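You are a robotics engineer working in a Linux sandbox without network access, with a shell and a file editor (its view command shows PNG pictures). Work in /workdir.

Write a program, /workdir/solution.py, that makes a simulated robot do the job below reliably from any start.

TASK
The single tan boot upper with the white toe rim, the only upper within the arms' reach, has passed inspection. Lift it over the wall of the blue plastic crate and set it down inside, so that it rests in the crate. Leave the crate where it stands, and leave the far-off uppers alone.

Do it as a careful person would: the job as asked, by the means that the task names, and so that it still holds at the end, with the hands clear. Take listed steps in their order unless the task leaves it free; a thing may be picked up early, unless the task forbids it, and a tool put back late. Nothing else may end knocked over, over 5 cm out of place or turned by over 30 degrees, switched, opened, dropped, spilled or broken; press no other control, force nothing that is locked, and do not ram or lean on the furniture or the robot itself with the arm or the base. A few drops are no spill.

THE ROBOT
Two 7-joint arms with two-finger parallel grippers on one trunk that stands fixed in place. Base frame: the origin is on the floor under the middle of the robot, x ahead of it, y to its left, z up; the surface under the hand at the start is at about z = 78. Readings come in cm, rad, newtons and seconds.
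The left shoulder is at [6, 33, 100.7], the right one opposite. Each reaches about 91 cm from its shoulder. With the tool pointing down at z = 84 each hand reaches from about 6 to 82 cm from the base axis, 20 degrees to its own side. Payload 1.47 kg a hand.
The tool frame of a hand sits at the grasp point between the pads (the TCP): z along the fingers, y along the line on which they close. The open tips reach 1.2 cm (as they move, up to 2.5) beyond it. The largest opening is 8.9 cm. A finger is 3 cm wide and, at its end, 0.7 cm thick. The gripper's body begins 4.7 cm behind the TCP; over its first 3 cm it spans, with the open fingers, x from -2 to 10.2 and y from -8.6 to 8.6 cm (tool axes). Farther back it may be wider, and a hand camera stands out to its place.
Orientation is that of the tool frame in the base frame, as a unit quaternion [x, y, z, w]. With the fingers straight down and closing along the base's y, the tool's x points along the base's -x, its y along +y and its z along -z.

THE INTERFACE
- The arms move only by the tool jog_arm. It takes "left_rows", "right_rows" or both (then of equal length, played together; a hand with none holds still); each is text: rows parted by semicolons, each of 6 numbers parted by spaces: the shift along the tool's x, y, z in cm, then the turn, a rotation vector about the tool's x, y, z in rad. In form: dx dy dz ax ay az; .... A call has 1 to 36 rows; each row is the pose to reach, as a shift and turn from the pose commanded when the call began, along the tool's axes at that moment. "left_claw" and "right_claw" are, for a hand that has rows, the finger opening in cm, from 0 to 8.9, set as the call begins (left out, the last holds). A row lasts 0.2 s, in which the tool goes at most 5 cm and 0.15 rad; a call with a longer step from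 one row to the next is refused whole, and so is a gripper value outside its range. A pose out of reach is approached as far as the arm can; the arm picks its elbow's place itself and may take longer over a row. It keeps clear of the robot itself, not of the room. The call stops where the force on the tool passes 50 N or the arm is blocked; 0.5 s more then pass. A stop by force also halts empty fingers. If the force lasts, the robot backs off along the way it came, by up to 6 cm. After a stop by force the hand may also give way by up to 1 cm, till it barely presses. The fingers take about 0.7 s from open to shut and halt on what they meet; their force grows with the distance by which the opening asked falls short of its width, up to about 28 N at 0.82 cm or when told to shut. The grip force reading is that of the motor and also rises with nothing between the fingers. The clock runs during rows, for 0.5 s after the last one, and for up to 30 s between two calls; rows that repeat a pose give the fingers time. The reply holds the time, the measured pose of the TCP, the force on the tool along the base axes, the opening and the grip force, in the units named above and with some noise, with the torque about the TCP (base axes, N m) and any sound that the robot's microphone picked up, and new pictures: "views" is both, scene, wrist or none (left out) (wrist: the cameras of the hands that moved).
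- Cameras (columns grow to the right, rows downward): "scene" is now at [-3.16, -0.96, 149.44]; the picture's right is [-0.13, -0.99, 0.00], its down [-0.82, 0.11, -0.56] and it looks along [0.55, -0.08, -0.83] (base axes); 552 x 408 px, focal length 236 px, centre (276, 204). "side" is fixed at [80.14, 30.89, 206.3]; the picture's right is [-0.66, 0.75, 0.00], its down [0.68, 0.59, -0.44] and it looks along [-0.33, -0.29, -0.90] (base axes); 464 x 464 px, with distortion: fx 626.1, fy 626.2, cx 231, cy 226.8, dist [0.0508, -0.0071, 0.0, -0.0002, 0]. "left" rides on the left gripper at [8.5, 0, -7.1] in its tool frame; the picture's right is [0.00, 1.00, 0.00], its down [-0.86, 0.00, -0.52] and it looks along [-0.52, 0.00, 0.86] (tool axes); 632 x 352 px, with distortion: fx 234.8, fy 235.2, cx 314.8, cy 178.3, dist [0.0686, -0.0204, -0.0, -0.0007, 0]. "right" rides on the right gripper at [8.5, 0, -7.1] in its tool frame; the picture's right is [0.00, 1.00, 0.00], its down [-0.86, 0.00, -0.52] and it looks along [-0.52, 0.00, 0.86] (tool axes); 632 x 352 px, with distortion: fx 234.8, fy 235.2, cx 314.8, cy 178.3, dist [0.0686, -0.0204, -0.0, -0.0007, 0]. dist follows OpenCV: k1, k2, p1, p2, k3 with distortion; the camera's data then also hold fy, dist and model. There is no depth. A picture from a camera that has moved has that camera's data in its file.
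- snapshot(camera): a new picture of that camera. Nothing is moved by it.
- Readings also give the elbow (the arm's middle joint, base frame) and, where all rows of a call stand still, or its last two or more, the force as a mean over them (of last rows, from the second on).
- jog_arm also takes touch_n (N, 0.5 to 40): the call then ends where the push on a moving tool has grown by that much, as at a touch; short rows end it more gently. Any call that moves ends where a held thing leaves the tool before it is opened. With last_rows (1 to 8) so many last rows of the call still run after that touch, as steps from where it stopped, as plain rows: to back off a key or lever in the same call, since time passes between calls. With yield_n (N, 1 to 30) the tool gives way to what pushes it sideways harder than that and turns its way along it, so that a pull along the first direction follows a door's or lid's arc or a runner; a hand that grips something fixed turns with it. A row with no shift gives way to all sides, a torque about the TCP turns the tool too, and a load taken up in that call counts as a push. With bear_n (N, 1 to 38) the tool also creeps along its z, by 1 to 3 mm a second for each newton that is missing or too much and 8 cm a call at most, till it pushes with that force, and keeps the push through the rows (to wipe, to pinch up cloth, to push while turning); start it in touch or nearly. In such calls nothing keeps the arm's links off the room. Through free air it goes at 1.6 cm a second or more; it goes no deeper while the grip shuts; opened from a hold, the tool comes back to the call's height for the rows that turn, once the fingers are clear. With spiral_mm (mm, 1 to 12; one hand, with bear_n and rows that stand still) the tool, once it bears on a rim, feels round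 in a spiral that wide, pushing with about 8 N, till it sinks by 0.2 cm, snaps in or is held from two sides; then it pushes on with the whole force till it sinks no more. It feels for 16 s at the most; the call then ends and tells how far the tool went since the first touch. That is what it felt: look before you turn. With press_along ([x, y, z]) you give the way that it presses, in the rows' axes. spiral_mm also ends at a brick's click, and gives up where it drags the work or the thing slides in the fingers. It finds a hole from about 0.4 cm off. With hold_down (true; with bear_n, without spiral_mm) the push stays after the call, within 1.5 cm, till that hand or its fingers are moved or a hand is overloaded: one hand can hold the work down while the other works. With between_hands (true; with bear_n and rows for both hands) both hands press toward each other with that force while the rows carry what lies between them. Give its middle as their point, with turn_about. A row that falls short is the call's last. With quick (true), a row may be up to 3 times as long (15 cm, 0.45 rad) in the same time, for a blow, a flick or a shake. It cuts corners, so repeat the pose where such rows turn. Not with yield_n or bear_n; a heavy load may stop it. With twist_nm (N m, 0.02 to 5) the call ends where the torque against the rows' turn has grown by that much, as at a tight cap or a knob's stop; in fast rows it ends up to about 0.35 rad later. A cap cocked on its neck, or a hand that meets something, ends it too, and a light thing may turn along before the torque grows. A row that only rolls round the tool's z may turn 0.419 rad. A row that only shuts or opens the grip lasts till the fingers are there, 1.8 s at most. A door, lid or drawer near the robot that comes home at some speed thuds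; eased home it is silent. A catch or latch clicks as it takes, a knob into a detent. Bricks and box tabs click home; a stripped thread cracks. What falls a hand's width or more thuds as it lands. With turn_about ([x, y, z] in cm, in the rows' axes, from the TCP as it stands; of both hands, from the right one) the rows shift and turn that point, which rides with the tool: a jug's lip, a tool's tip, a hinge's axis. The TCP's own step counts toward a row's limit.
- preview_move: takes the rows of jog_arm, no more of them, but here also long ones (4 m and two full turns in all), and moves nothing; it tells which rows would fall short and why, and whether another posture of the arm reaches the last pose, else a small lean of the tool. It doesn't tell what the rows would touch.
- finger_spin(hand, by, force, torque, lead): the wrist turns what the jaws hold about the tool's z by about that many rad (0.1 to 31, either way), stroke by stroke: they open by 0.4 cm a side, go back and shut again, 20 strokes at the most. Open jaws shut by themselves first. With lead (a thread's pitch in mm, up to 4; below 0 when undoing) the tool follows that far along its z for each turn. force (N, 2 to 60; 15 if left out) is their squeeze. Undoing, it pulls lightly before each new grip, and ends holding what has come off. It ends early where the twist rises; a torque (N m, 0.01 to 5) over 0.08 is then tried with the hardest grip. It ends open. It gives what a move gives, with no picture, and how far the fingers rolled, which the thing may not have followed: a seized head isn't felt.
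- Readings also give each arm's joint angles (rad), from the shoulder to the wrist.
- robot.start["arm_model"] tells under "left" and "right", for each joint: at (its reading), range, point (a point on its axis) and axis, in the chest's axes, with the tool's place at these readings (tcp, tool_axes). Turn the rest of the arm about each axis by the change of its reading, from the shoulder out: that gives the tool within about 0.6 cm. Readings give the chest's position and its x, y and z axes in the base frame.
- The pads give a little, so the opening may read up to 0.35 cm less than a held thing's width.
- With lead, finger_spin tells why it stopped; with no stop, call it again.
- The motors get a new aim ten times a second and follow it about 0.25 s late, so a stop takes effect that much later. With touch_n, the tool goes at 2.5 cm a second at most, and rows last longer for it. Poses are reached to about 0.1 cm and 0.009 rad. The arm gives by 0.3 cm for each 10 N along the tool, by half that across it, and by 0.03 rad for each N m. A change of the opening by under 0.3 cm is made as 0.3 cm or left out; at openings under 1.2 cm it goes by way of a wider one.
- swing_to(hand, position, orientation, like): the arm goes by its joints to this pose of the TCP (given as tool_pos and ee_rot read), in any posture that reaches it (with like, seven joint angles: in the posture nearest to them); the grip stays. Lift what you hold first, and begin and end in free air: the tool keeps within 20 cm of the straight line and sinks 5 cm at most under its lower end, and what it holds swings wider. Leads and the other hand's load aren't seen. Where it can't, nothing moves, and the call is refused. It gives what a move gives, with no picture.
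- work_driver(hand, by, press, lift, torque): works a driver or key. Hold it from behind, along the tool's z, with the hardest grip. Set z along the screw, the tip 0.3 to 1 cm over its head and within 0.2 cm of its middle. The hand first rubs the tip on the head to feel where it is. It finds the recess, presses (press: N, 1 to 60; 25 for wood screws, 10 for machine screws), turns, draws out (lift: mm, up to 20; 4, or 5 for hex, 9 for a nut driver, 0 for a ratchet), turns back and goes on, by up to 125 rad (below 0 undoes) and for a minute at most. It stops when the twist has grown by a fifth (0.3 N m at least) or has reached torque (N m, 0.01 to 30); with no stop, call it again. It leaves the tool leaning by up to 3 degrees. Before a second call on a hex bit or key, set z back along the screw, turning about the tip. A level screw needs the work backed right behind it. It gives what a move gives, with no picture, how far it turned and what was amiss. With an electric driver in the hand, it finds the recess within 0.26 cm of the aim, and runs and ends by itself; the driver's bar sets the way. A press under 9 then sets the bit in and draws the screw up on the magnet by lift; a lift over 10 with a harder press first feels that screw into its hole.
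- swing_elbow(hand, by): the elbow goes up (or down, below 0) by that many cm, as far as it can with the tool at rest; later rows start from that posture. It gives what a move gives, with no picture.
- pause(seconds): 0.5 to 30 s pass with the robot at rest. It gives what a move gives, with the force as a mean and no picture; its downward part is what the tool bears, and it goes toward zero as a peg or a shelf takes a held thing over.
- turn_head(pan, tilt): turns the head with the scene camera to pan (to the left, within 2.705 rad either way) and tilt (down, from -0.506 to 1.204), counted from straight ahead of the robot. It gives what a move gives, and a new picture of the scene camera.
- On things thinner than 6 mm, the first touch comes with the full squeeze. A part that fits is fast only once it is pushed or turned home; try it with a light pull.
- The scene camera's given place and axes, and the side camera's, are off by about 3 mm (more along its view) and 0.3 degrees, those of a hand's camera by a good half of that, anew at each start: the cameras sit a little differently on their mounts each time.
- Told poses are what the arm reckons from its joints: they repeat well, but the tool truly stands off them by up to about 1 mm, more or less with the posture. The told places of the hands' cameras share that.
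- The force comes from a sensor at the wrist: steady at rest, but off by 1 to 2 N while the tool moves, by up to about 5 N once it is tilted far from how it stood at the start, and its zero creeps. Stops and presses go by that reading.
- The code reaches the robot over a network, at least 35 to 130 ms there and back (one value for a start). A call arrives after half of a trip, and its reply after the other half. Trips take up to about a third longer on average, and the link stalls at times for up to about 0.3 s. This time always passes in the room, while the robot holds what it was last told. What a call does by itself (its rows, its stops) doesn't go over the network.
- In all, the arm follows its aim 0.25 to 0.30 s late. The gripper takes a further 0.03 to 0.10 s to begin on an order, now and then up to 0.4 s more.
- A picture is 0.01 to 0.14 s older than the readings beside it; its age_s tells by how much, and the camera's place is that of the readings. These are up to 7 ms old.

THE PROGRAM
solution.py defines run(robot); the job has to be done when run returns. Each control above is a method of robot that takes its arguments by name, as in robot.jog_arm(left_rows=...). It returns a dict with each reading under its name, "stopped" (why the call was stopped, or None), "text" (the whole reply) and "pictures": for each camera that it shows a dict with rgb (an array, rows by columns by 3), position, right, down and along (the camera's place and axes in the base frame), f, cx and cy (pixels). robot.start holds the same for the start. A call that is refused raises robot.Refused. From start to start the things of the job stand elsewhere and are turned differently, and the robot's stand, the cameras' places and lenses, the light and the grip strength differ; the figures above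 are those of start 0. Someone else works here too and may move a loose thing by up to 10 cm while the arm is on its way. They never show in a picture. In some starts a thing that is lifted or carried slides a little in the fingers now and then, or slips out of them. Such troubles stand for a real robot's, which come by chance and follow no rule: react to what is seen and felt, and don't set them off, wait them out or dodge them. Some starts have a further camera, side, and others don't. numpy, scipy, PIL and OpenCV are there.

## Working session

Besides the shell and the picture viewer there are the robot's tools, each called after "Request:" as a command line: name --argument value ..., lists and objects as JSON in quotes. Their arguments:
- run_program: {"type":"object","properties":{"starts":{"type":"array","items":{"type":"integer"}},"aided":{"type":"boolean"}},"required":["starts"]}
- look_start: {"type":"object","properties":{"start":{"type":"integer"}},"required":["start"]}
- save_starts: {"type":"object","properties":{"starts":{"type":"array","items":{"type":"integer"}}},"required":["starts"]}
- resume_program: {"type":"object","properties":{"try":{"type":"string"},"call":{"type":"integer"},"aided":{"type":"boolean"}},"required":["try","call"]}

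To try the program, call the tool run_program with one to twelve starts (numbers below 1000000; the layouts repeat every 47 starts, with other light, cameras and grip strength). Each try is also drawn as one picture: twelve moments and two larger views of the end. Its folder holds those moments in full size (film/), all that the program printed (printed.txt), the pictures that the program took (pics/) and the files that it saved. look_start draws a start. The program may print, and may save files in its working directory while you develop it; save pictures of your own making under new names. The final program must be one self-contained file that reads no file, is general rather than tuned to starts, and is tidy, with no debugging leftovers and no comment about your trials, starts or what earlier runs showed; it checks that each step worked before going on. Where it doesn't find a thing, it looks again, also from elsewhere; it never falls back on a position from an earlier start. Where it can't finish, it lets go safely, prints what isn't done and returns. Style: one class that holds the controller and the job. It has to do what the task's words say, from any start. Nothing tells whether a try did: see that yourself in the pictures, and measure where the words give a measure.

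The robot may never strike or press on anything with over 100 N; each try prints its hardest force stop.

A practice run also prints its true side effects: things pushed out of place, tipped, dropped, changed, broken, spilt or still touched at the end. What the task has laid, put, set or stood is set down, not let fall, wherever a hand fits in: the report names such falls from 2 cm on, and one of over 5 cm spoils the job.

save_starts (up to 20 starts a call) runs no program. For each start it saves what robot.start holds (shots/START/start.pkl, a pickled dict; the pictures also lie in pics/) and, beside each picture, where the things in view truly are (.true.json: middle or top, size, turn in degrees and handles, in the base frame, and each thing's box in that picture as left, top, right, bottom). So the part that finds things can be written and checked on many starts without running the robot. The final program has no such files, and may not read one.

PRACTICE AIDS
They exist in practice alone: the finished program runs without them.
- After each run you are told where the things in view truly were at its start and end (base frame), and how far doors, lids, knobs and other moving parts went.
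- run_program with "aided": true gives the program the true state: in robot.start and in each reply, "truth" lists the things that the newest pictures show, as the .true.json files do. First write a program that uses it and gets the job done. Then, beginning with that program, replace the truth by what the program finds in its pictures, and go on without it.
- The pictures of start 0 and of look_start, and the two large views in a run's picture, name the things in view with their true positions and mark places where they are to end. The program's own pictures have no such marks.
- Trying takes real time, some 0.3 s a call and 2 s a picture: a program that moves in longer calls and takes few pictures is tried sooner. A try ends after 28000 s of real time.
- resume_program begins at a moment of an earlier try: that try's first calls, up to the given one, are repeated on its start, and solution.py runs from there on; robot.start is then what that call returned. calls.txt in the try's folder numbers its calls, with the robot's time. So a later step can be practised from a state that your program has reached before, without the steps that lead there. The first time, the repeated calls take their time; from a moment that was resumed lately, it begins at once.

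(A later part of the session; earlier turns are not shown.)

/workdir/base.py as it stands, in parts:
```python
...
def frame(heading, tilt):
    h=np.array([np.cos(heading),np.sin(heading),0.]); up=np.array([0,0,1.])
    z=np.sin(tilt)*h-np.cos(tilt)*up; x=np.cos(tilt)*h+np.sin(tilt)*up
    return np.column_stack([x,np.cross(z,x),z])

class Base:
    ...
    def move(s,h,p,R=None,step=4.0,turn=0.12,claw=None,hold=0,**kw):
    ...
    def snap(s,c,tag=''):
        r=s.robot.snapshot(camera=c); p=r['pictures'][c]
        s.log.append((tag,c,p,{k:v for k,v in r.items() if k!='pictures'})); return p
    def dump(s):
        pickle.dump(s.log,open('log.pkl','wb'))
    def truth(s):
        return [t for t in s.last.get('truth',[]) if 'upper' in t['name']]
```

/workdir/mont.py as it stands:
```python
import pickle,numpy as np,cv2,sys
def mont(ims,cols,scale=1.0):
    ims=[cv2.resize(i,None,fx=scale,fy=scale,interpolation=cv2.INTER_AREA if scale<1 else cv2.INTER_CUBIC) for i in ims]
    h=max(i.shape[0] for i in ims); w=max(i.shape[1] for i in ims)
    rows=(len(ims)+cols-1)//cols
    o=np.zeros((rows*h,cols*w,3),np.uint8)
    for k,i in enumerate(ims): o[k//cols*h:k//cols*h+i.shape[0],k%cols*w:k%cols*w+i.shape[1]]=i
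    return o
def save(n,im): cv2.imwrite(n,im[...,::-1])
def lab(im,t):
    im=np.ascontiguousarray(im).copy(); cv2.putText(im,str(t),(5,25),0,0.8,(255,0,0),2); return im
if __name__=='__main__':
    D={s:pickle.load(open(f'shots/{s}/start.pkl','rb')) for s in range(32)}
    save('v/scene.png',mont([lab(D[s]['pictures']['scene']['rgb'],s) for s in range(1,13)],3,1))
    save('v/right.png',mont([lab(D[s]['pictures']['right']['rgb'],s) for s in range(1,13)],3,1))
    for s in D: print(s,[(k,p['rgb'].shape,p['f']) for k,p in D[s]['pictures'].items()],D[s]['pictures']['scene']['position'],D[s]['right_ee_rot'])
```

View /workdir/v/h.png

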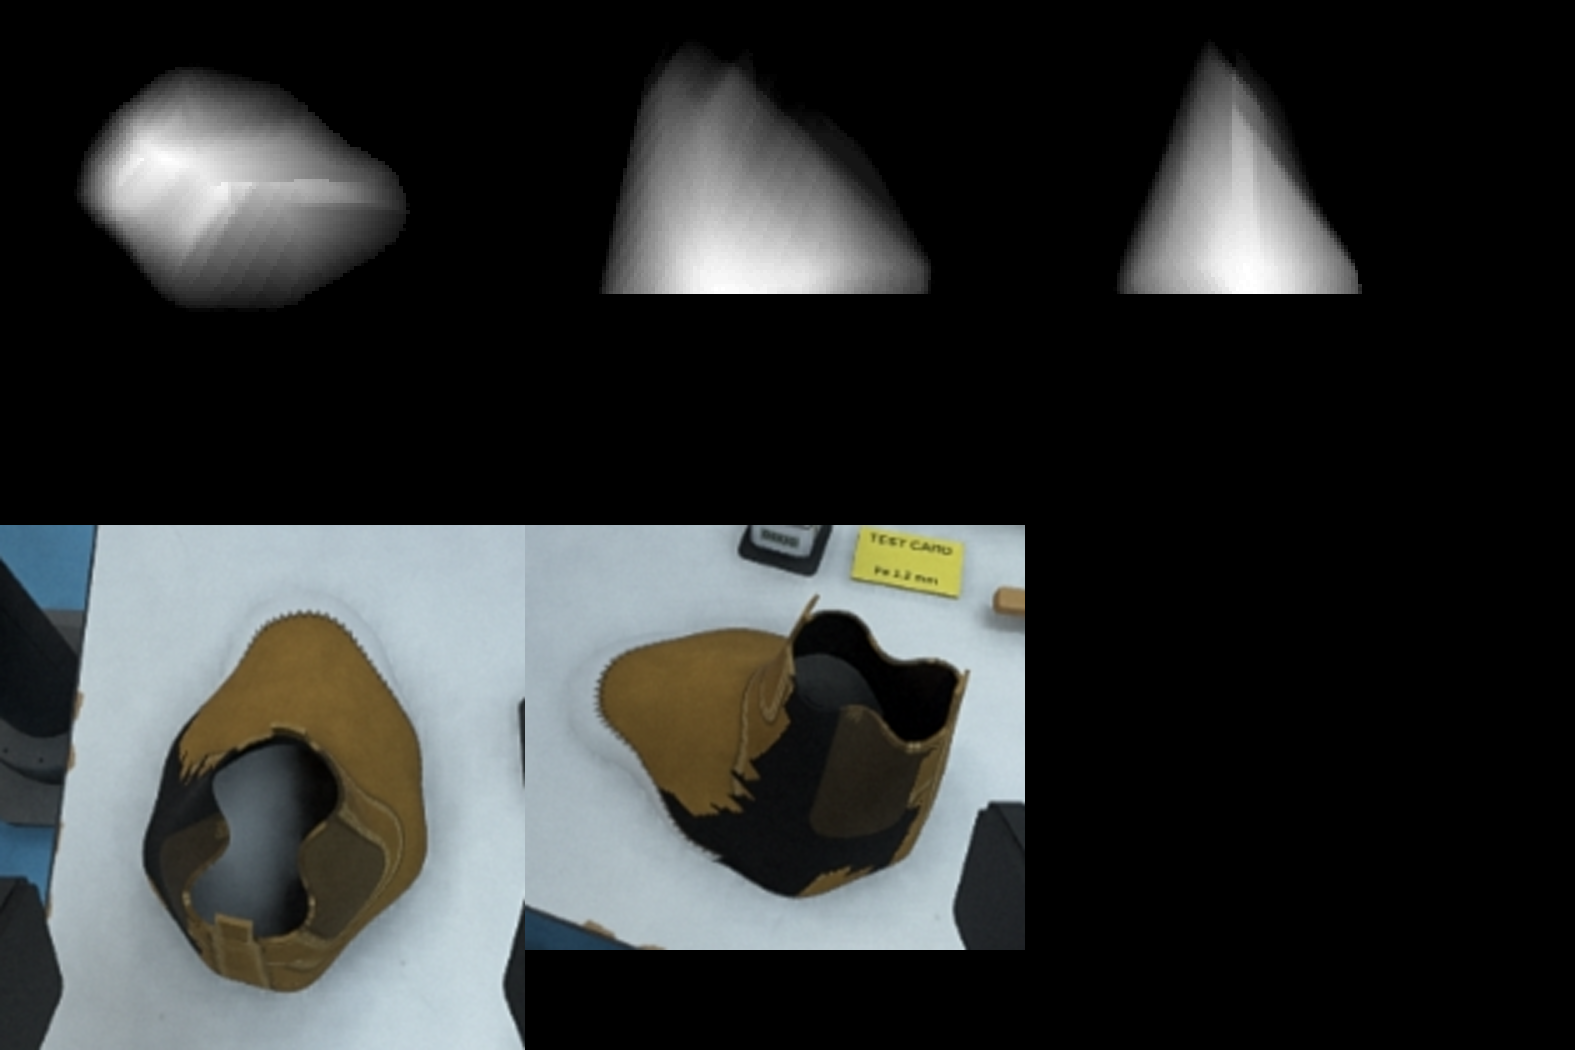

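```bash
cd /workdir; cat > exp.py <<'E'

def run(robot):
    b=Base(robot)
    b.move('left',[30,45,115])
    H=np.radians(82); R=frame(H,np.radians(45))
    g=np.array([42.7,-36.6,91.0])
    b.move('right',g+[0,-3,12],R); b.snap('right','pre')
    b.move('left',[47,-2,108],frame(-np.pi/2,1.0)); 
    b.move('right',g,R,step=1.5,touch_n=3); b.snap('right','at'); b.snap('left','at'); print(b.truth())
    for c in (5,3,1.5,0):
        b.move('right',g,R,claw=c,hold=3); print(b.truth())
    b.snap('right','shut'); b.snap('left','shut')
    b.move('right',g+[0,0,4],R,step=1,hold=3);print(b.truth())
    b.move('right',g+[0,0,20],R,step=2,hold=3); b.snap('right','up'); b.snap('left','up'); b.snap('scene','up'); print(b.truth())
    robot.pause(seconds=5)
    b.move('right',g+[0,0,20],R,step=2,hold=3); print(b.truth())
    for z in (4,2,1,0,-1,-2):
        b.move('right',g+[0,0,z],R,step=1.5,hold=3); print(b.truth())
    b.move('right',g,R,hold=3)
    b.move('right',g,R,claw=8.9,hold=5); print(b.truth())
    b.move('right',g+[0,-3,12],R); b.snap('right','post'); print(b.truth())
    b.dump()
E
sed -i "s/return \[t for t in s.last.get('truth',\[\]) if 'upper' in t\['name'\]\]/return [(t['centre'],t['corners'],t['top_z']) for t in s.last.get('truth',[]) if 'upper' in t['name']]/" base.py
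cat base.py exp.py > solution.py
```

```text
(no output)
```

Request:
run_program --starts '[0]' --aided true

```text
start 0: the program ran to its end; ended at 53 s after 30 calls; force stops 0; side effects: none; picture: runs/004_start0/film.png
truly, at the start (base frame, cm): single boot upper from beside the counter middle [43.1, -35.5, 84.6]; pass crate top [55.4, 13.9, 79.2], turned 174.0 degrees; plastic crate middle [55.4, 13.9, 86.5], turned 174.0 degrees; count key middle [61.9, -28.9, 83.1], slid to -0.0 (shut 0.0, open 0.5); zero key middle [61.8, -30.9, 83.1], slid to -0.0 (shut 0.0, open 0.5); tally counter middle [61.9, -29.7, 80.4], turned -92.0 degrees; detector test card middle [62.5, -39.8, 78.2], turned -86.0 degrees
truly, at the end (base frame, cm): single boot upper from beside the counter middle [43.5, -35.5, 84.6]; pass crate top [55.4, 13.9, 79.2], turned 174.0 degrees; zero key middle [61.8, -30.9, 83.1], slid to -0.0 (shut 0.0, open 0.5); count key middle [61.9, -28.9, 83.1], slid to -0.0 (shut 0.0, open 0.5); plastic crate middle [55.4, 13.9, 86.5], turned 174.0 degrees; tally counter middle [61.9, -29.7, 80.4], turned -92.0 degrees; detector test card middle [62.5, -39.8, 78.2], turned -86.0 degrees; suede brush middle [60.0, -54.2, 79.4], turned -84.0 degrees; detector power key middle [69.1, -65.0, 82.9], slid to -0.0 (shut 0.0, open 0.2)
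truly, parts that move: count key slides from 0 (shut) to 5 (open) mm: -0 at the start, -0 to -0 on the way, -0 at the end; zero key slides from 0 (shut) to 5 (open) mm: -0 at the start, -0 to -0 on the way, -0 at the end; detector power key slides from 0 (shut) to 2 (open) mm: -0 at the start, -0 to -0 on the way, -0 at the end
15.4)]
move right [ 42.7 -36.6  95. ] -> [42.66, -36.65, 95.01] F [-0.1, -0.4, 0.0] T [-0.1, 0.03, 0.0] open 0.72 15.2 q [1.007, -0.918, -1.34, 2.405, -0.12, 1.065, -1.546] None
[([43.8, -35.6, 88.5], [[55.1, -30.9, 84.2], [49.7, -21.2, 79.0], [36.6, -37.2, 82.1], [42.0, -45.9, 82.6]], 99.5)]
move right [ 42.7 -36.6  93. ] -> [42.73, -36.6, 93.02] F [-0.3, -0.5, 0.5] T [-0.02, -0.02, -0.01] open 0.72 14.8 q [1.037, -0.918, -1.401, 2.421, -0.133, 1.028, -1.571] None
[([43.9, -35.4, 86.5], [[54.6, -26.3, 80.6], [48.3, -20.1, 78.1], [36.8, -37.0, 80.0], [41.9, -45.7, 80.5]], 97.5)]
move right [ 42.7 -36.6  92. ] -> [42.65, -36.61, 92.05] F [0.1, -0.6, 2.1] T [0.1, -0.05, -0.02] open 0.72 14.8 q [1.044, -0.92, -1.426, 2.435, -0.147, 1.007, -1.592] None
[([43.9, -35.3, 85.6], [[54.4, -24.6, 79.3], [48.4, -19.5, 78.1], [37.9, -42.8, 79.5], [41.8, -45.7, 79.6]], 96.5)]
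move right [ 42.7 -36.6  91. ] -> [42.77, -36.63, 91.21] F [-0.6, 0.3, 7.7] T [-0.03, -0.04, -0.04] open 0.68 14.3 q [1.059, -0.913, -1.45, 2.44, -0.154, 0.984, -1.593] None
[([43.7, -35.1, 84.9], [[53.8, -22.7, 78.2], [47.0, -19.5, 78.1], [36.6, -43.3, 79.0], [41.5, -44.2, 79.1]], 95.6)]
move right [ 42.7 -36.6  90. ] -> [42.81, -36.66, 90.25] F [0.0, -0.6, 14.0] T [-0.23, 0.04, -0.01] open 0.68 13.7 q [1.068, -0.909, -1.475, 2.452, -0.164, 0.958, -1.607] None
[([43.6, -35.1, 84.2], [[54.0, -22.3, 78.1], [47.0, -19.2, 78.1], [36.4, -41.1, 78.1], [43.3, -44.0, 78.1]], 94.6)]
move right [ 42.7 -36.6  89. ] -> [42.83, -36.69, 89.26] F [2.0, -0.8, 19.7] T [-0.36, 0.12, 0.2] open 0.59 11.2 q [1.096, -0.913, -1.513, 2.447, -0.175, 0.951, -1.627] None
[([43.6, -35.1, 83.6], [[54.5, -23.9, 78.1], [48.5, -18.9, 78.1], [35.9, -39.6, 79.9], [41.3, -44.7, 78.1]], 93.4)]
move right [ 42.7 -36.6  91. ] -> [42.5, -36.58, 90.41] F [-0.4, -1.2, 6.1] T [-0.21, -0.02, -0.08] open 0.68 14.1 q [1.056, -0.918, -1.471, 2.459, -0.155, 0.965, -1.604] None
move right [ 42.7 -36.6  91. ] -> [42.59, -36.48, 90.88] F [-0.8, -0.2, 3.9] T [-0.2, -0.02, -0.05] open 8.87 0.1 q [1.058, -0.911, -1.456, 2.449, -0.155, 0.981, -1.597] None
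[([43.3, -35.5, 84.6], [[52.9, -28.8, 78.1], [44.5, -18.8, 78.1], [34.9, -36.8, 78.1], [43.8, -44.8, 78.1]], 95.6)]
move right [ 42.7 -39.6 103. ] -> [42.79, -39.68, 103.02] F [-0.1, -0.1, 1.4] T [-0.13, 0.0, -0.02] open 8.87 0.0 q [0.99, -0.929, -1.23, 2.199, -0.07, 1.3, -1.489] None
[([43.5, -35.5, 84.6], [[53.1, -28.7, 78.1], [44.5, -18.7, 78.1], [34.9, -36.8, 78.1], [44.0, -44.6, 78.1]], 95.6)]
```

```bash
cd /workdir; sed 's/ q \[.*\]//' runs/004_start0/printed.txt | head -24; cat > showlog.py <<'E'
import pickle,sys
from mont import *
L=pickle.load(open(sys.argv[1]+'/log.pkl','rb'))
sc=float(sys.argv[3]) if len(sys.argv)>3 else 1
save('v/log.png',mont([lab(p['rgb'][:352],t) for t,c,p,r in L],int(sys.argv[2]),sc))
E
python3 showlog.py runs/004_start0 3 0.85
```

```text
move left [ 30  45 115] -> [30.03, 45.07, 114.98] F [0.1, 0.3, 0.0] T [-0.04, -0.01, -0.01] open 8.87 0.0 None
move right [ 42.7 -39.6 103. ] -> [42.67, -39.63, 103.01] F [0.0, -0.1, 1.0] T [-0.09, 0.01, 0.0] open 8.87 0.1 None
move left [ 47  -2 108] -> [46.99, -2.05, 107.88] F [-0.6, -0.7, -0.3] T [0.02, -0.06, 0.07] open 8.87 0.1 None
move right [ 42.7 -36.6  91. ] -> [42.76, -36.64, 91.22] F [0.0, -0.2, 2.8] T [-0.17, 0.04, 0.01] open 8.87 0.0 stopped in row 9 (right hand): the force on the tool changed by as much as was asked; the commanded pose now lies on the row's line, as far along as the tool got
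[([43.1, -35.5, 84.6], [[52.1, -27.9, 78.1], [42.6, -18.8, 78.1], [34.8, -37.6, 78.1], [44.5, -44.6, 78.1]], 95.6)]
move right [ 42.7 -36.6  91. ] -> [42.74, -36.68, 91.17] F [0.1, -1.6, 5.7] T [-0.22, 0.05, 0.03] open 5.04 1.5 None
[([43.1, -35.1, 84.6], [[49.8, -21.3, 78.1], [42.6, -18.1, 78.1], [35.2, -37.2, 78.1], [44.5, -44.5, 78.1]], 95.7)]
move right [ 42.7 -36.6  91. ] -> [42.66, -36.63, 90.96] F [0.2, -1.2, 5.2] T [-0.1, 0.01, 0.0] open 3.08 3.1 None
[([43.1, -34.8, 84.6], [[49.8, -20.9, 78.1], [42.6, -17.7, 78.1], [37.3, -40.8, 78.1], [44.5, -44.5, 78.1]], 95.6)]
move right [ 42.7 -36.6  91. ] -> [42.69, -36.54, 90.86] F [-0.3, -0.6, 4.2] T [0.08, -0.02, 0.0] open 1.76 9.9 None
[([43.1, -34.7, 84.5], [[48.9, -19.4, 78.1], [41.3, -18.4, 78.1], [38.4, -42.5, 78.1], [44.5, -44.6, 78.1]], 95.6)]
move right [ 42.7 -36.6  91. ] -> [42.67, -36.5, 91.0] F [-0.3, -0.1, 3.0] T [0.15, -0.04, 0.02] open 0.76 16.6 None
[([43.1, -34.8, 84.7], [[44.2, -44.9, 78.3], [47.6, -18.1, 78.1], [41.3, -18.5, 78.1], [39.4, -44.4, 78.4]], 95.7)]
move right [ 42.7 -36.6  95. ] -> [42.68, -36.59, 94.97] F [-0.2, -0.1, -0.4] T [-0.1, 0.01, -0.03] open 0.72 14.8 None
[([43.8, -35.5, 88.4], [[55.1, -30.8, 84.1], [49.6, -21.1, 79.0], [36.6, -37.2, 82.1], [42.0, -45.9, 82.6]], 99.5)]
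move right [ 42.7 -36.6 111. ] -> [42.68, -36.58, 110.99] F [-0.3, 0.2, -0.6] T [-0.1, 0.01, -0.02] open 0.72 14.7 None
[([43.8, -35.5, 104.4], [[55.1, -30.8, 100.1], [49.6, -21.1, 94.9], [36.6, -37.2, 98.1], [42.0, -45.8, 98.6]], 115.4)]
move right [ 42.7 -36.6 111. ] -> [42.68, -36.57, 110.98] F [-0.3, -0.1, -0.3] T [-0.12, 0.0, -0.03] open 0.72 15.2 None
[([43.9, -35.4, 104.4], [[55.2, -30.7, 100.3], [49.7, -21.0, 95.1], [36.7, -37.1, 98.0], [42.1, -45.7, 98.5]], 115.4)]
move right [ 42.7 -36.6  95. ] -> [42.66, -36.65, 95.01] F [-0.1, -0.4, 0.0] T [-0.1, 0.03, 0.0] open 0.72 15.2 None
[([43.8, -35.6, 88.5], [[55.1, -30.9, 84.2], [49.7, -21.2, 79.0], [36.6, -37.2, 82.1], [42.0, -45.9, 82.6]], 99.5)]
move right [ 42.7 -36.6  93. ] -> [42.73, -36.6, 93.02] F [-0.3, -0.5, 0.5] T [-0.02, -0.02, -0.01] open 0.72 14.8 None
[([43.9, -35.4, 86.5], [[54.6, -26.3, 80.6], [48.3, -20.1, 78.1], [36.8, -37.0, 80.0], [41.9, -45.7, 80.5]], 97.5)]
move right [ 42.7 -36.6  92. ] -> [42.65, -36.61, 92.05] F [0.1, -0.6, 2.1] T [0.1, -0.05, -0.02] open 0.72 14.8 None
```

View /workdir/v/log.png

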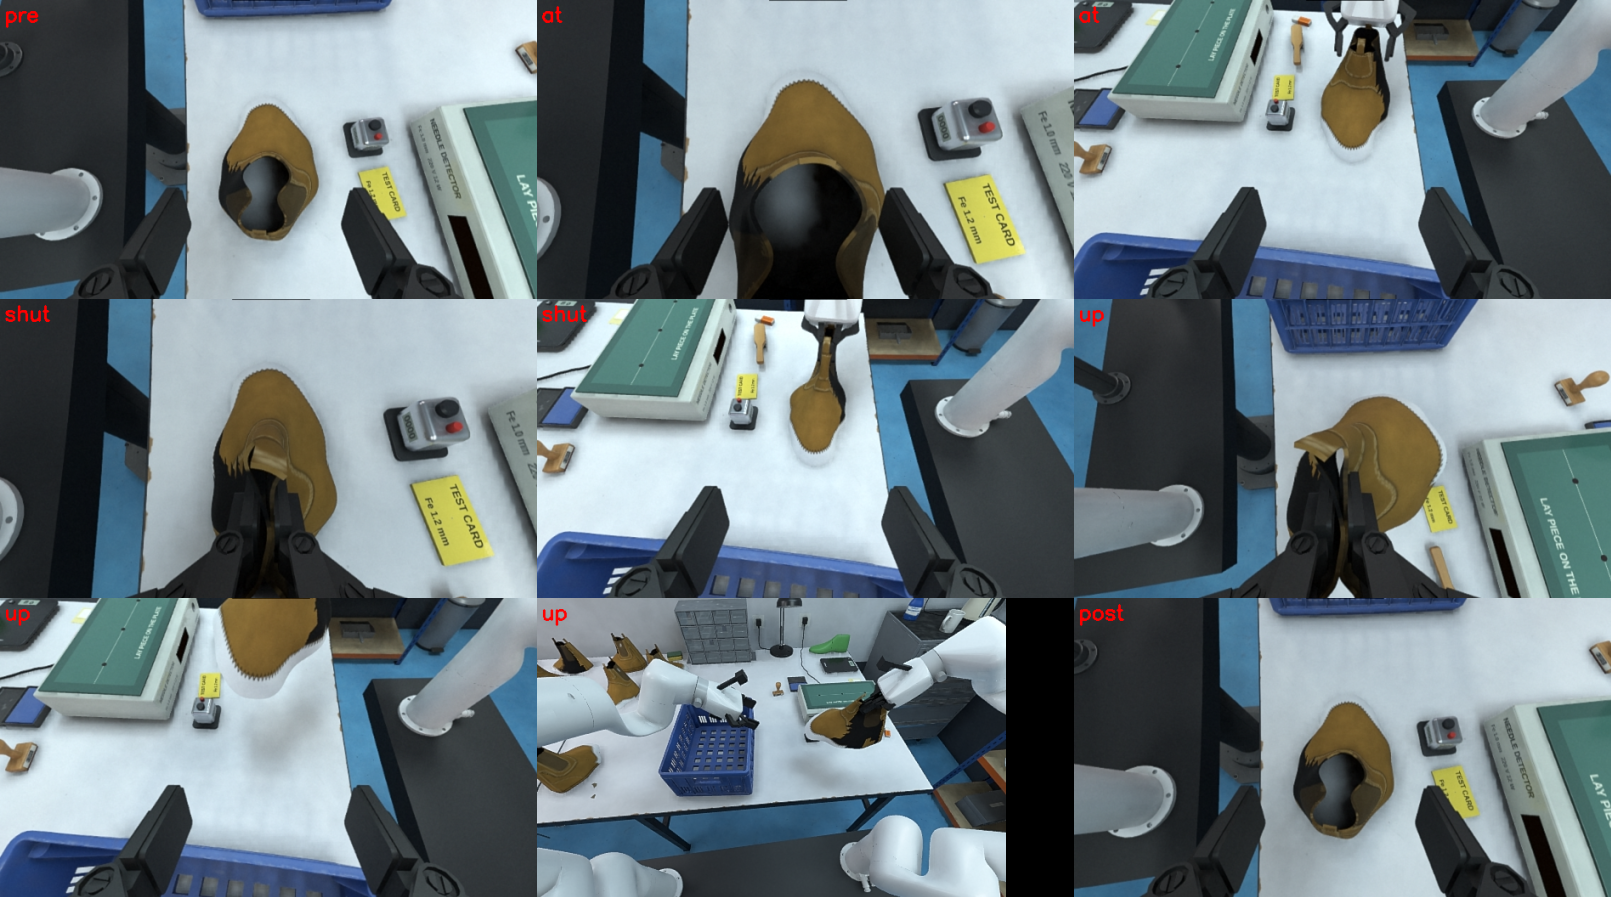

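```bash
cd /workdir; cat > reach0.py <<'E'
import pickle,json,glob,numpy as np
from base import frame
def stretch(S,p,R):
    z=R[:,2]; d=p-24.7*z-S; a=d@z; r=np.linalg.norm(d-a*z); return np.hypot(a,r-7.6)
def truth(s):
    th={}
    for f in glob.glob(f'shots/{s}/pics/*.true.json'):
        for t in json.load(open(f))['things']: th[t['name']]=t
    b=[t for n,t in th.items() if 'upper' in n][0]; c=np.array(b['corners']); d=c[1]-c[3]
    H=np.arctan2(d[1],d[0])-np.radians(94.2-85)
    return np.array(b['centre'][:2]),H,np.array(th['pass crate']['top'][:2]),np.radians(th['pass crate']['yaw'])
SH={'left':np.array([6,33,100.7]),'right':np.array([6,-33,100.7])}
def best(bc,H,cc,cy,devs=(0,)):
    g=np.r_[bc-1.1*np.array([np.cos(H),np.sin(H)]),91]; out={}
    for arm,S in SH.items():
      for flip in (0,np.pi):
        o=[]
        for tilt in np.radians([15,25,35,45]):
          s1=max(stretch(S,g,frame(H+flip,tilt)),stretch(S,g+[0,0,10],frame(H+flip,tilt)))
          for k in (0,np.pi):
           for dv in devs:
            ph=cy+k+np.radians(dv); p=np.r_[cc-3.7*np.array([np.cos(ph),np.sin(ph)]),92.5]
            s2=max(stretch(S,p+[0,0,23],frame(ph+flip,tilt+(0.2 if flip==0 else 0))),stretch(S,p,frame(ph+flip,tilt)))
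            o.append((round(max(s1,s2),1),round(s1),round(s2),round(np.degrees(tilt)),dv))
        out[arm[0]+('h' if flip==0 else 't')]=tuple(float(x) for x in min(o))
    return out
if __name__=='__main__':
  for s in range(32):
    t=truth(s); o=best(*t); o2=best(*t,devs=(-30,-15,0,15,30))
    print(s,t[0],round(np.degrees(t[1])),t[2],round(np.degrees(t[3])),'| rh',o['rh'][0],o2['rh'][0],'lt',o['lt'][:3],o2['lt'][0])
E
python3 reach0.py
```

```text
0 [ 43.1 -35.5] 85 [55.4 13.9] 174 | rh 54.8 46.9 lt (60.1, 60.0, 44.0) 60.1
1 [ 48.3 -31.7] 83 [63.8 20.6] -162 | rh 57.3 55.1 lt (60.6, 61.0, 50.0) 60.6
2 [ 48.8 -30.3] 90 [73.9 15.7] -169 | rh 61.6 59.5 lt (58.9, 59.0, 59.0) 58.8
3 [ 50.5 -33.1] 83 [72.5 11. ] -78 | rh 72.1 61.4 lt (64.3, 63.0, 64.0) 63.1
4 [ 46.9 -32.7] 81 [76.7  8. ] -7 | rh 62.8 57.8 lt (62.3, 61.0, 62.0) 62.0
5 [ 44.1 -28.5] 85 [71.6 20.7] 68 | rh 63.5 60.5 lt (65.8, 55.0, 66.0) 59.3
6 [ 46.  -30.8] 86 [50.5 30.8] -15 | rh 71.0 60.1 lt (58.1, 58.0, 37.0) 58.1
7 [ 45.6 -27.9] 90 [57.4 33.8] -73 | rh 70.7 62.3 lt (55.0, 55.0, 52.0) 55.0
8 [ 46.8 -24.3] 89 [65.6 33.6] 172 | rh 75.9 67.3 lt (53.4, 53.0, 49.0) 53.4
9 [ 52.4 -26.8] 88 [68.8  9.7] -31 | rh 67.4 57.1 lt (59.1, 59.0, 55.0) 59.1
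10 [ 50.7 -28.9] 84 [62.3  6.4] -29 | rh 60.8 50.5 lt (60.2, 60.0, 51.0) 60.2
11 [ 56.5 -20.1] 94 [57.5 26.8] 95 | rh 62.9 56.0 lt (56.8, 57.0, 53.0) 56.8
12 [ 49.7 -27.6] 94 [54.9 25.4] -122 | rh 52.8 52.8 lt (56.8, 57.0, 49.0) 56.8
13 [ 49.7 -23.1] 92 [50.5 20.9] -158 | rh 50.2 47.0 lt (53.9, 54.0, 41.0) 53.9
14 [ 44.8 -36.2] 81 [67.5  1.7] 125 | rh 70.9 58.7 lt (62.4, 62.0, 58.0) 62.4
15 [ 43.2 -34.1] 84 [52.9 20.7] -91 | rh 54.4 48.6 lt (59.3, 59.0, 50.0) 59.3
16 [ 47.1 -21.9] 93 [54.4 25.3] -27 | rh 72.3 60.6 lt (51.3, 51.0, 41.0) 51.3
17 [ 44.6 -29.8] 86 [67.1 23.3] -42 | rh 81.9 69.7 lt (56.4, 56.0, 53.0) 56.4
18 [ 50.4 -29. ] 88 [73.1 10. ] 87 | rh 66.5 58.0 lt (68.3, 59.0, 68.0) 62.1
19 [ 52.1 -29.5] 93 [71.1 25.5] -103 | rh 67.5 63.1 lt (66.0, 60.0, 66.0) 59.8
20 [ 46.3 -36.6] 82 [77.3  1.7] -82 | rh 73.2 62.0 lt (70.9, 63.0, 71.0) 66.1
21 [ 46.3 -32.7] 83 [62.3 22.7] 157 | rh 71.3 60.7 lt (60.3, 60.0, 47.0) 60.3
22 [ 53.3 -27.7] 91 [75.6 16.3] -2 | rh 66.1 61.2 lt (59.8, 60.0, 59.0) 59.8
23 [ 47.6 -28.2] 93 [58.7 26.4] 66 | rh 56.7 55.5 lt (56.0, 56.0, 53.0) 56.0
24 [ 46.4 -35. ] 82 [62.  12.4] 113 | rh 67.7 56.3 lt (62.2, 62.0, 53.0) 62.2
25 [ 49.8 -32.3] 86 [66.5 -0.3] 1 | rh 49.0 46.0 lt (61.6, 62.0, 58.0) 61.6
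26 [ 48.7 -26. ] 94 [48.6 21.9] 2 | rh 56.2 48.2 lt (55.1, 55.0, 37.0) 55.1
27 [ 42.8 -38.5] 82 [64.1  4. ] -127 | rh 47.7 46.2 lt (64.5, 63.0, 64.0) 62.8
28 [ 47.2 -27.3] 85 [69.3 15. ] -113 | rh 58.9 55.5 lt (66.0, 57.0, 66.0) 59.3
29 [ 48.9 -31.7] 82 [53.2 13.7] -95 | rh 50.3 44.3 lt (61.3, 61.0, 51.0) 61.3
30 [ 49.7 -26.1] 93 [59.7 21.7] 10 | rh 57.8 53.1 lt (55.9, 56.0, 46.0) 55.9
31 [ 55.3 -19.6] 94 [73.5 31.2] -39 | rh 90.1 78.1 lt (58.1, 56.0, 58.0) 55.6
```

```bash
cd /workdir; cat > aided.py <<'E'
import pickle
import numpy as np
from scipy.spatial.transform import Rotation

UP = np.array([0.0, 0.0, 1.0])
SHOULDER = {"left": np.array([6.0, 33.0, 100.7]), "right": np.array([6.0, -33.0, 100.7])}
SIDE = {"left": 1, "right": -1}
STAND = np.array([[-8.5,0],[-6,5],[-1,8.7],[7,7.5],[16,3.5],[17.8,0],[16,-3.5],[7,-8],[-1,-8.7],[-6,-5]])
def rot2(a): return np.array([[np.cos(a),-np.sin(a)],[np.sin(a),np.cos(a)]])
FOOT=np.vstack([STAND,STAND@rot2(-0.3).T])
def ahead(a): return np.array([np.cos(a),np.sin(a),0.0])
def wrap(a): return (a+np.pi)%(2*np.pi)-np.pi
def frame(heading, tilt):
    h=ahead(heading); z=np.sin(tilt)*h-np.cos(tilt)*UP; x=np.cos(tilt)*h+np.sin(tilt)*UP
    return np.column_stack([x,np.cross(z,x),z])
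def stretch(hand,p,heading,tilt):
    z=frame(heading,tilt)[:,2]; d=p-24.7*z-SHOULDER[hand]; a=d@z
    return np.hypot(a,np.sqrt(np.maximum((d*d).sum(-1)-a*a,0))-7.6)
def strain(s): return np.maximum(s-56,0)**2/30+np.maximum(s-63,0)*10+np.maximum(28-s,0)

class Job:
    def __init__(s,robot):
        s.robot=robot; s.last=robot.start; s.log=[]
        s.aim={'left':np.array([-np.pi,0.]),'right':np.array([np.pi,0.])}
    def pos(s,h): return np.array(s.last[h+'_tool_pos'],float)
    def move(s,h,p,heading=None,tilt=None,step=4.,turn=.12,hold=0,claw=None,**kw):
        a0=s.aim[h]; a1=np.array([a0[0] if heading is None else heading,a0[1] if tilt is None else tilt])
        p0=s.pos(h); p=np.array(p,float)
        n=int(max(1,np.ceil(np.linalg.norm(p-p0)/step),np.ceil(np.linalg.norm(a1-a0)/turn)))
        ts=list(np.arange(1,n+1)/n)+[1.]*hold
        for k in range(0,len(ts),20):
            q=s.pos(h); R=Rotation.from_quat(s.last[h+'_ee_rot']).as_matrix()
            rows=[np.r_[R.T@(p0+t*(p-p0)-q),Rotation.from_matrix(R.T@frame(*(a0+t*(a1-a0)))).as_rotvec()] for t in ts[k:k+20]]
            a={h+'_rows':';'.join(' '.join('%.4f'%v for v in r) for r in rows)}
            if claw is not None: a[h+'_claw']=claw
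            s.last=s.robot.jog_arm(**a,**kw)
            if s.last['stopped']: break
        s.aim[h]=a1; L=s.last
        print('t%.0f'%L['t'],h,np.round(p,1),'err %.1f'%np.linalg.norm(s.pos(h)-p),'F',L[h+'_contact_force'],'open',L[h+'_opening'],L[h+'_finger_force'],'q',np.round(L[h+'_joint angles'],1),(L['stopped'] or '')[:90],[l for l in L['text'].split('\n') if 'sound' in l or 'hear' in l])
    def snap(s,tag,*cs):
        for c in cs:
            r=s.robot.snapshot(camera=c)
            s.log.append((tag,c,r['pictures'][c],{k:v for k,v in r.items() if k!='pictures'}))
            for t in r.get('truth',[]):
                if 'upper' in t['name']: s.tb=t
                if t['name']=='pass crate': s.tc=t
        print('   ',tag,s.tb['centre'],s.tb['corners'],s.tb['top_z'],s.tc['top'],s.tc['yaw'])
    def upper(s):
        c=np.array(s.tb['corners']); d=c[1]-c[3]; H=np.arctan2(d[1],d[0])-np.radians(9.2)
        return np.r_[s.tb['centre'][:2],91.2]-1.1*ahead(H)+0.3*ahead(H+np.pi/2),H
    def crate(s): return np.array(s.tc['top'][:2]),np.radians(s.tc['yaw'])
    def unwrap(s,h,a):
        mid=-SIDE[h]*0.7
        return mid+wrap(a-mid)
    def place(s,h,flip,tilt):
        cc,cy=s.crate(); best=(1e9,)
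        off=np.stack(np.meshgrid(np.arange(-12,12.1,.5),np.arange(-8,8.1,.5)),-1).reshape(-1,2)
        P=np.c_[cc+off@rot2(cy).T,np.full(len(off),92.4)]
        for ph in np.radians(np.arange(0,360,5)):
            f=FOOT@rot2(ph-cy).T
            m=np.minimum(np.array([18.1,13.1])-off-f.max(0),np.array([18.1,13.1])+off+f.min(0))
            hd=s.unwrap(h,ph+flip)
            if abs(hd+SIDE[h]*0.7)>2.0: continue
            st=np.maximum(stretch(h,P,hd,tilt),stretch(h,P+22.6*UP,hd,tilt+(0.17 if flip==0 else 0)))
            c=(np.maximum(4-m,0)**2).sum(1)/2+strain(st)+0.1*abs(hd+SIDE[h]*0.7)
            k=c.argmin()
            if c[k]<best[0]: best=(c[k],P[k],hd,m[k],st[k])
        return best
    def plan(s):
        g,H=s.upper(); opts=[]
        for h in SIDE:
            for flip in (0,np.pi):
                hd=s.unwrap(h,H+flip)
                if abs(hd+SIDE[h]*0.7)>2.0: continue
                for tilt in np.radians([25,35,45]):
                    st=stretch(h,g+10*UP,hd,tilt); pl=s.place(h,flip,tilt)
                    opts.append((strain(st)+pl[0]+0.3*(flip>0)+0.3*abs(tilt-0.6),h,flip,tilt,st,pl))
        b=min(opts,key=lambda o:o[0]); print('plan',b); return b[1:4]
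    def run(s):
        for h in SIDE:
            s.move(h,s.pos(h)*[1,1,0]+[0,0,116]); s.move(h,[26,46*SIDE[h],122],-SIDE[h]*1.2,1.05)
        s.last=s.robot.turn_head(pan=0,tilt=0.8)
        s.snap('survey','scene','left','right')
        h,flip,tilt=s.plan(); o='left' if h=='right' else 'right'
        g,H=s.upper(); hd=s.unwrap(h,H+flip)
        s.move(h,g+17*UP-11*ahead(hd),hd,0.9); s.snap('view1',h)
        s.move(h,g+11*UP-3*ahead(hd),hd,tilt); s.snap('view2',h,'scene',o)
        g,H=s.upper(); hd=s.unwrap(h,H+flip)
        s.move(h,g+11*UP-3*ahead(hd),hd,tilt)
        s.move(h,g,step=1.5,touch_n=8); s.snap('at',h)
        s.move(h,s.pos(h),claw=0,hold=5)
        s.move(h,g+6*UP,step=1.5,hold=2); s.snap('lift',h,'scene',o)
        ct=tilt+(0.17 if flip==0 else 0)
        top=g+23.8*UP; v=SHOULDER[h]-top; v[2]=0; v/=np.linalg.norm(v)
        while stretch(h,top,hd,ct)>62.5: top=top+v
        s.move(h,top,hd,ct,step=2.5); s.snap('top',h,'scene',o)
        _,P,ph,m,st=s.place(h,flip,tilt)
        s.move(h,P+22.6*UP,ph,ct,step=2.5,turn=.08); s.snap('over',h,'scene',o)
        s.move(h,P+4*UP,ph,tilt,step=2.,touch_n=6); s.snap('low',h)
        s.move(h,P-1*UP,ph,tilt,step=.5,touch_n=3.5); s.snap('down',h)
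        s.move(h,s.pos(h),claw=8.9,hold=5)
        s.move(h,P+12*UP-3*ahead(ph),step=2); s.snap('end',h,'scene',o)
def run(robot):
    j=Job(robot)
    try: j.run()
    finally: pickle.dump(j.log,open('log.pkl','wb'))
E
cp aided.py solution.py
```

```text
(no output)
```

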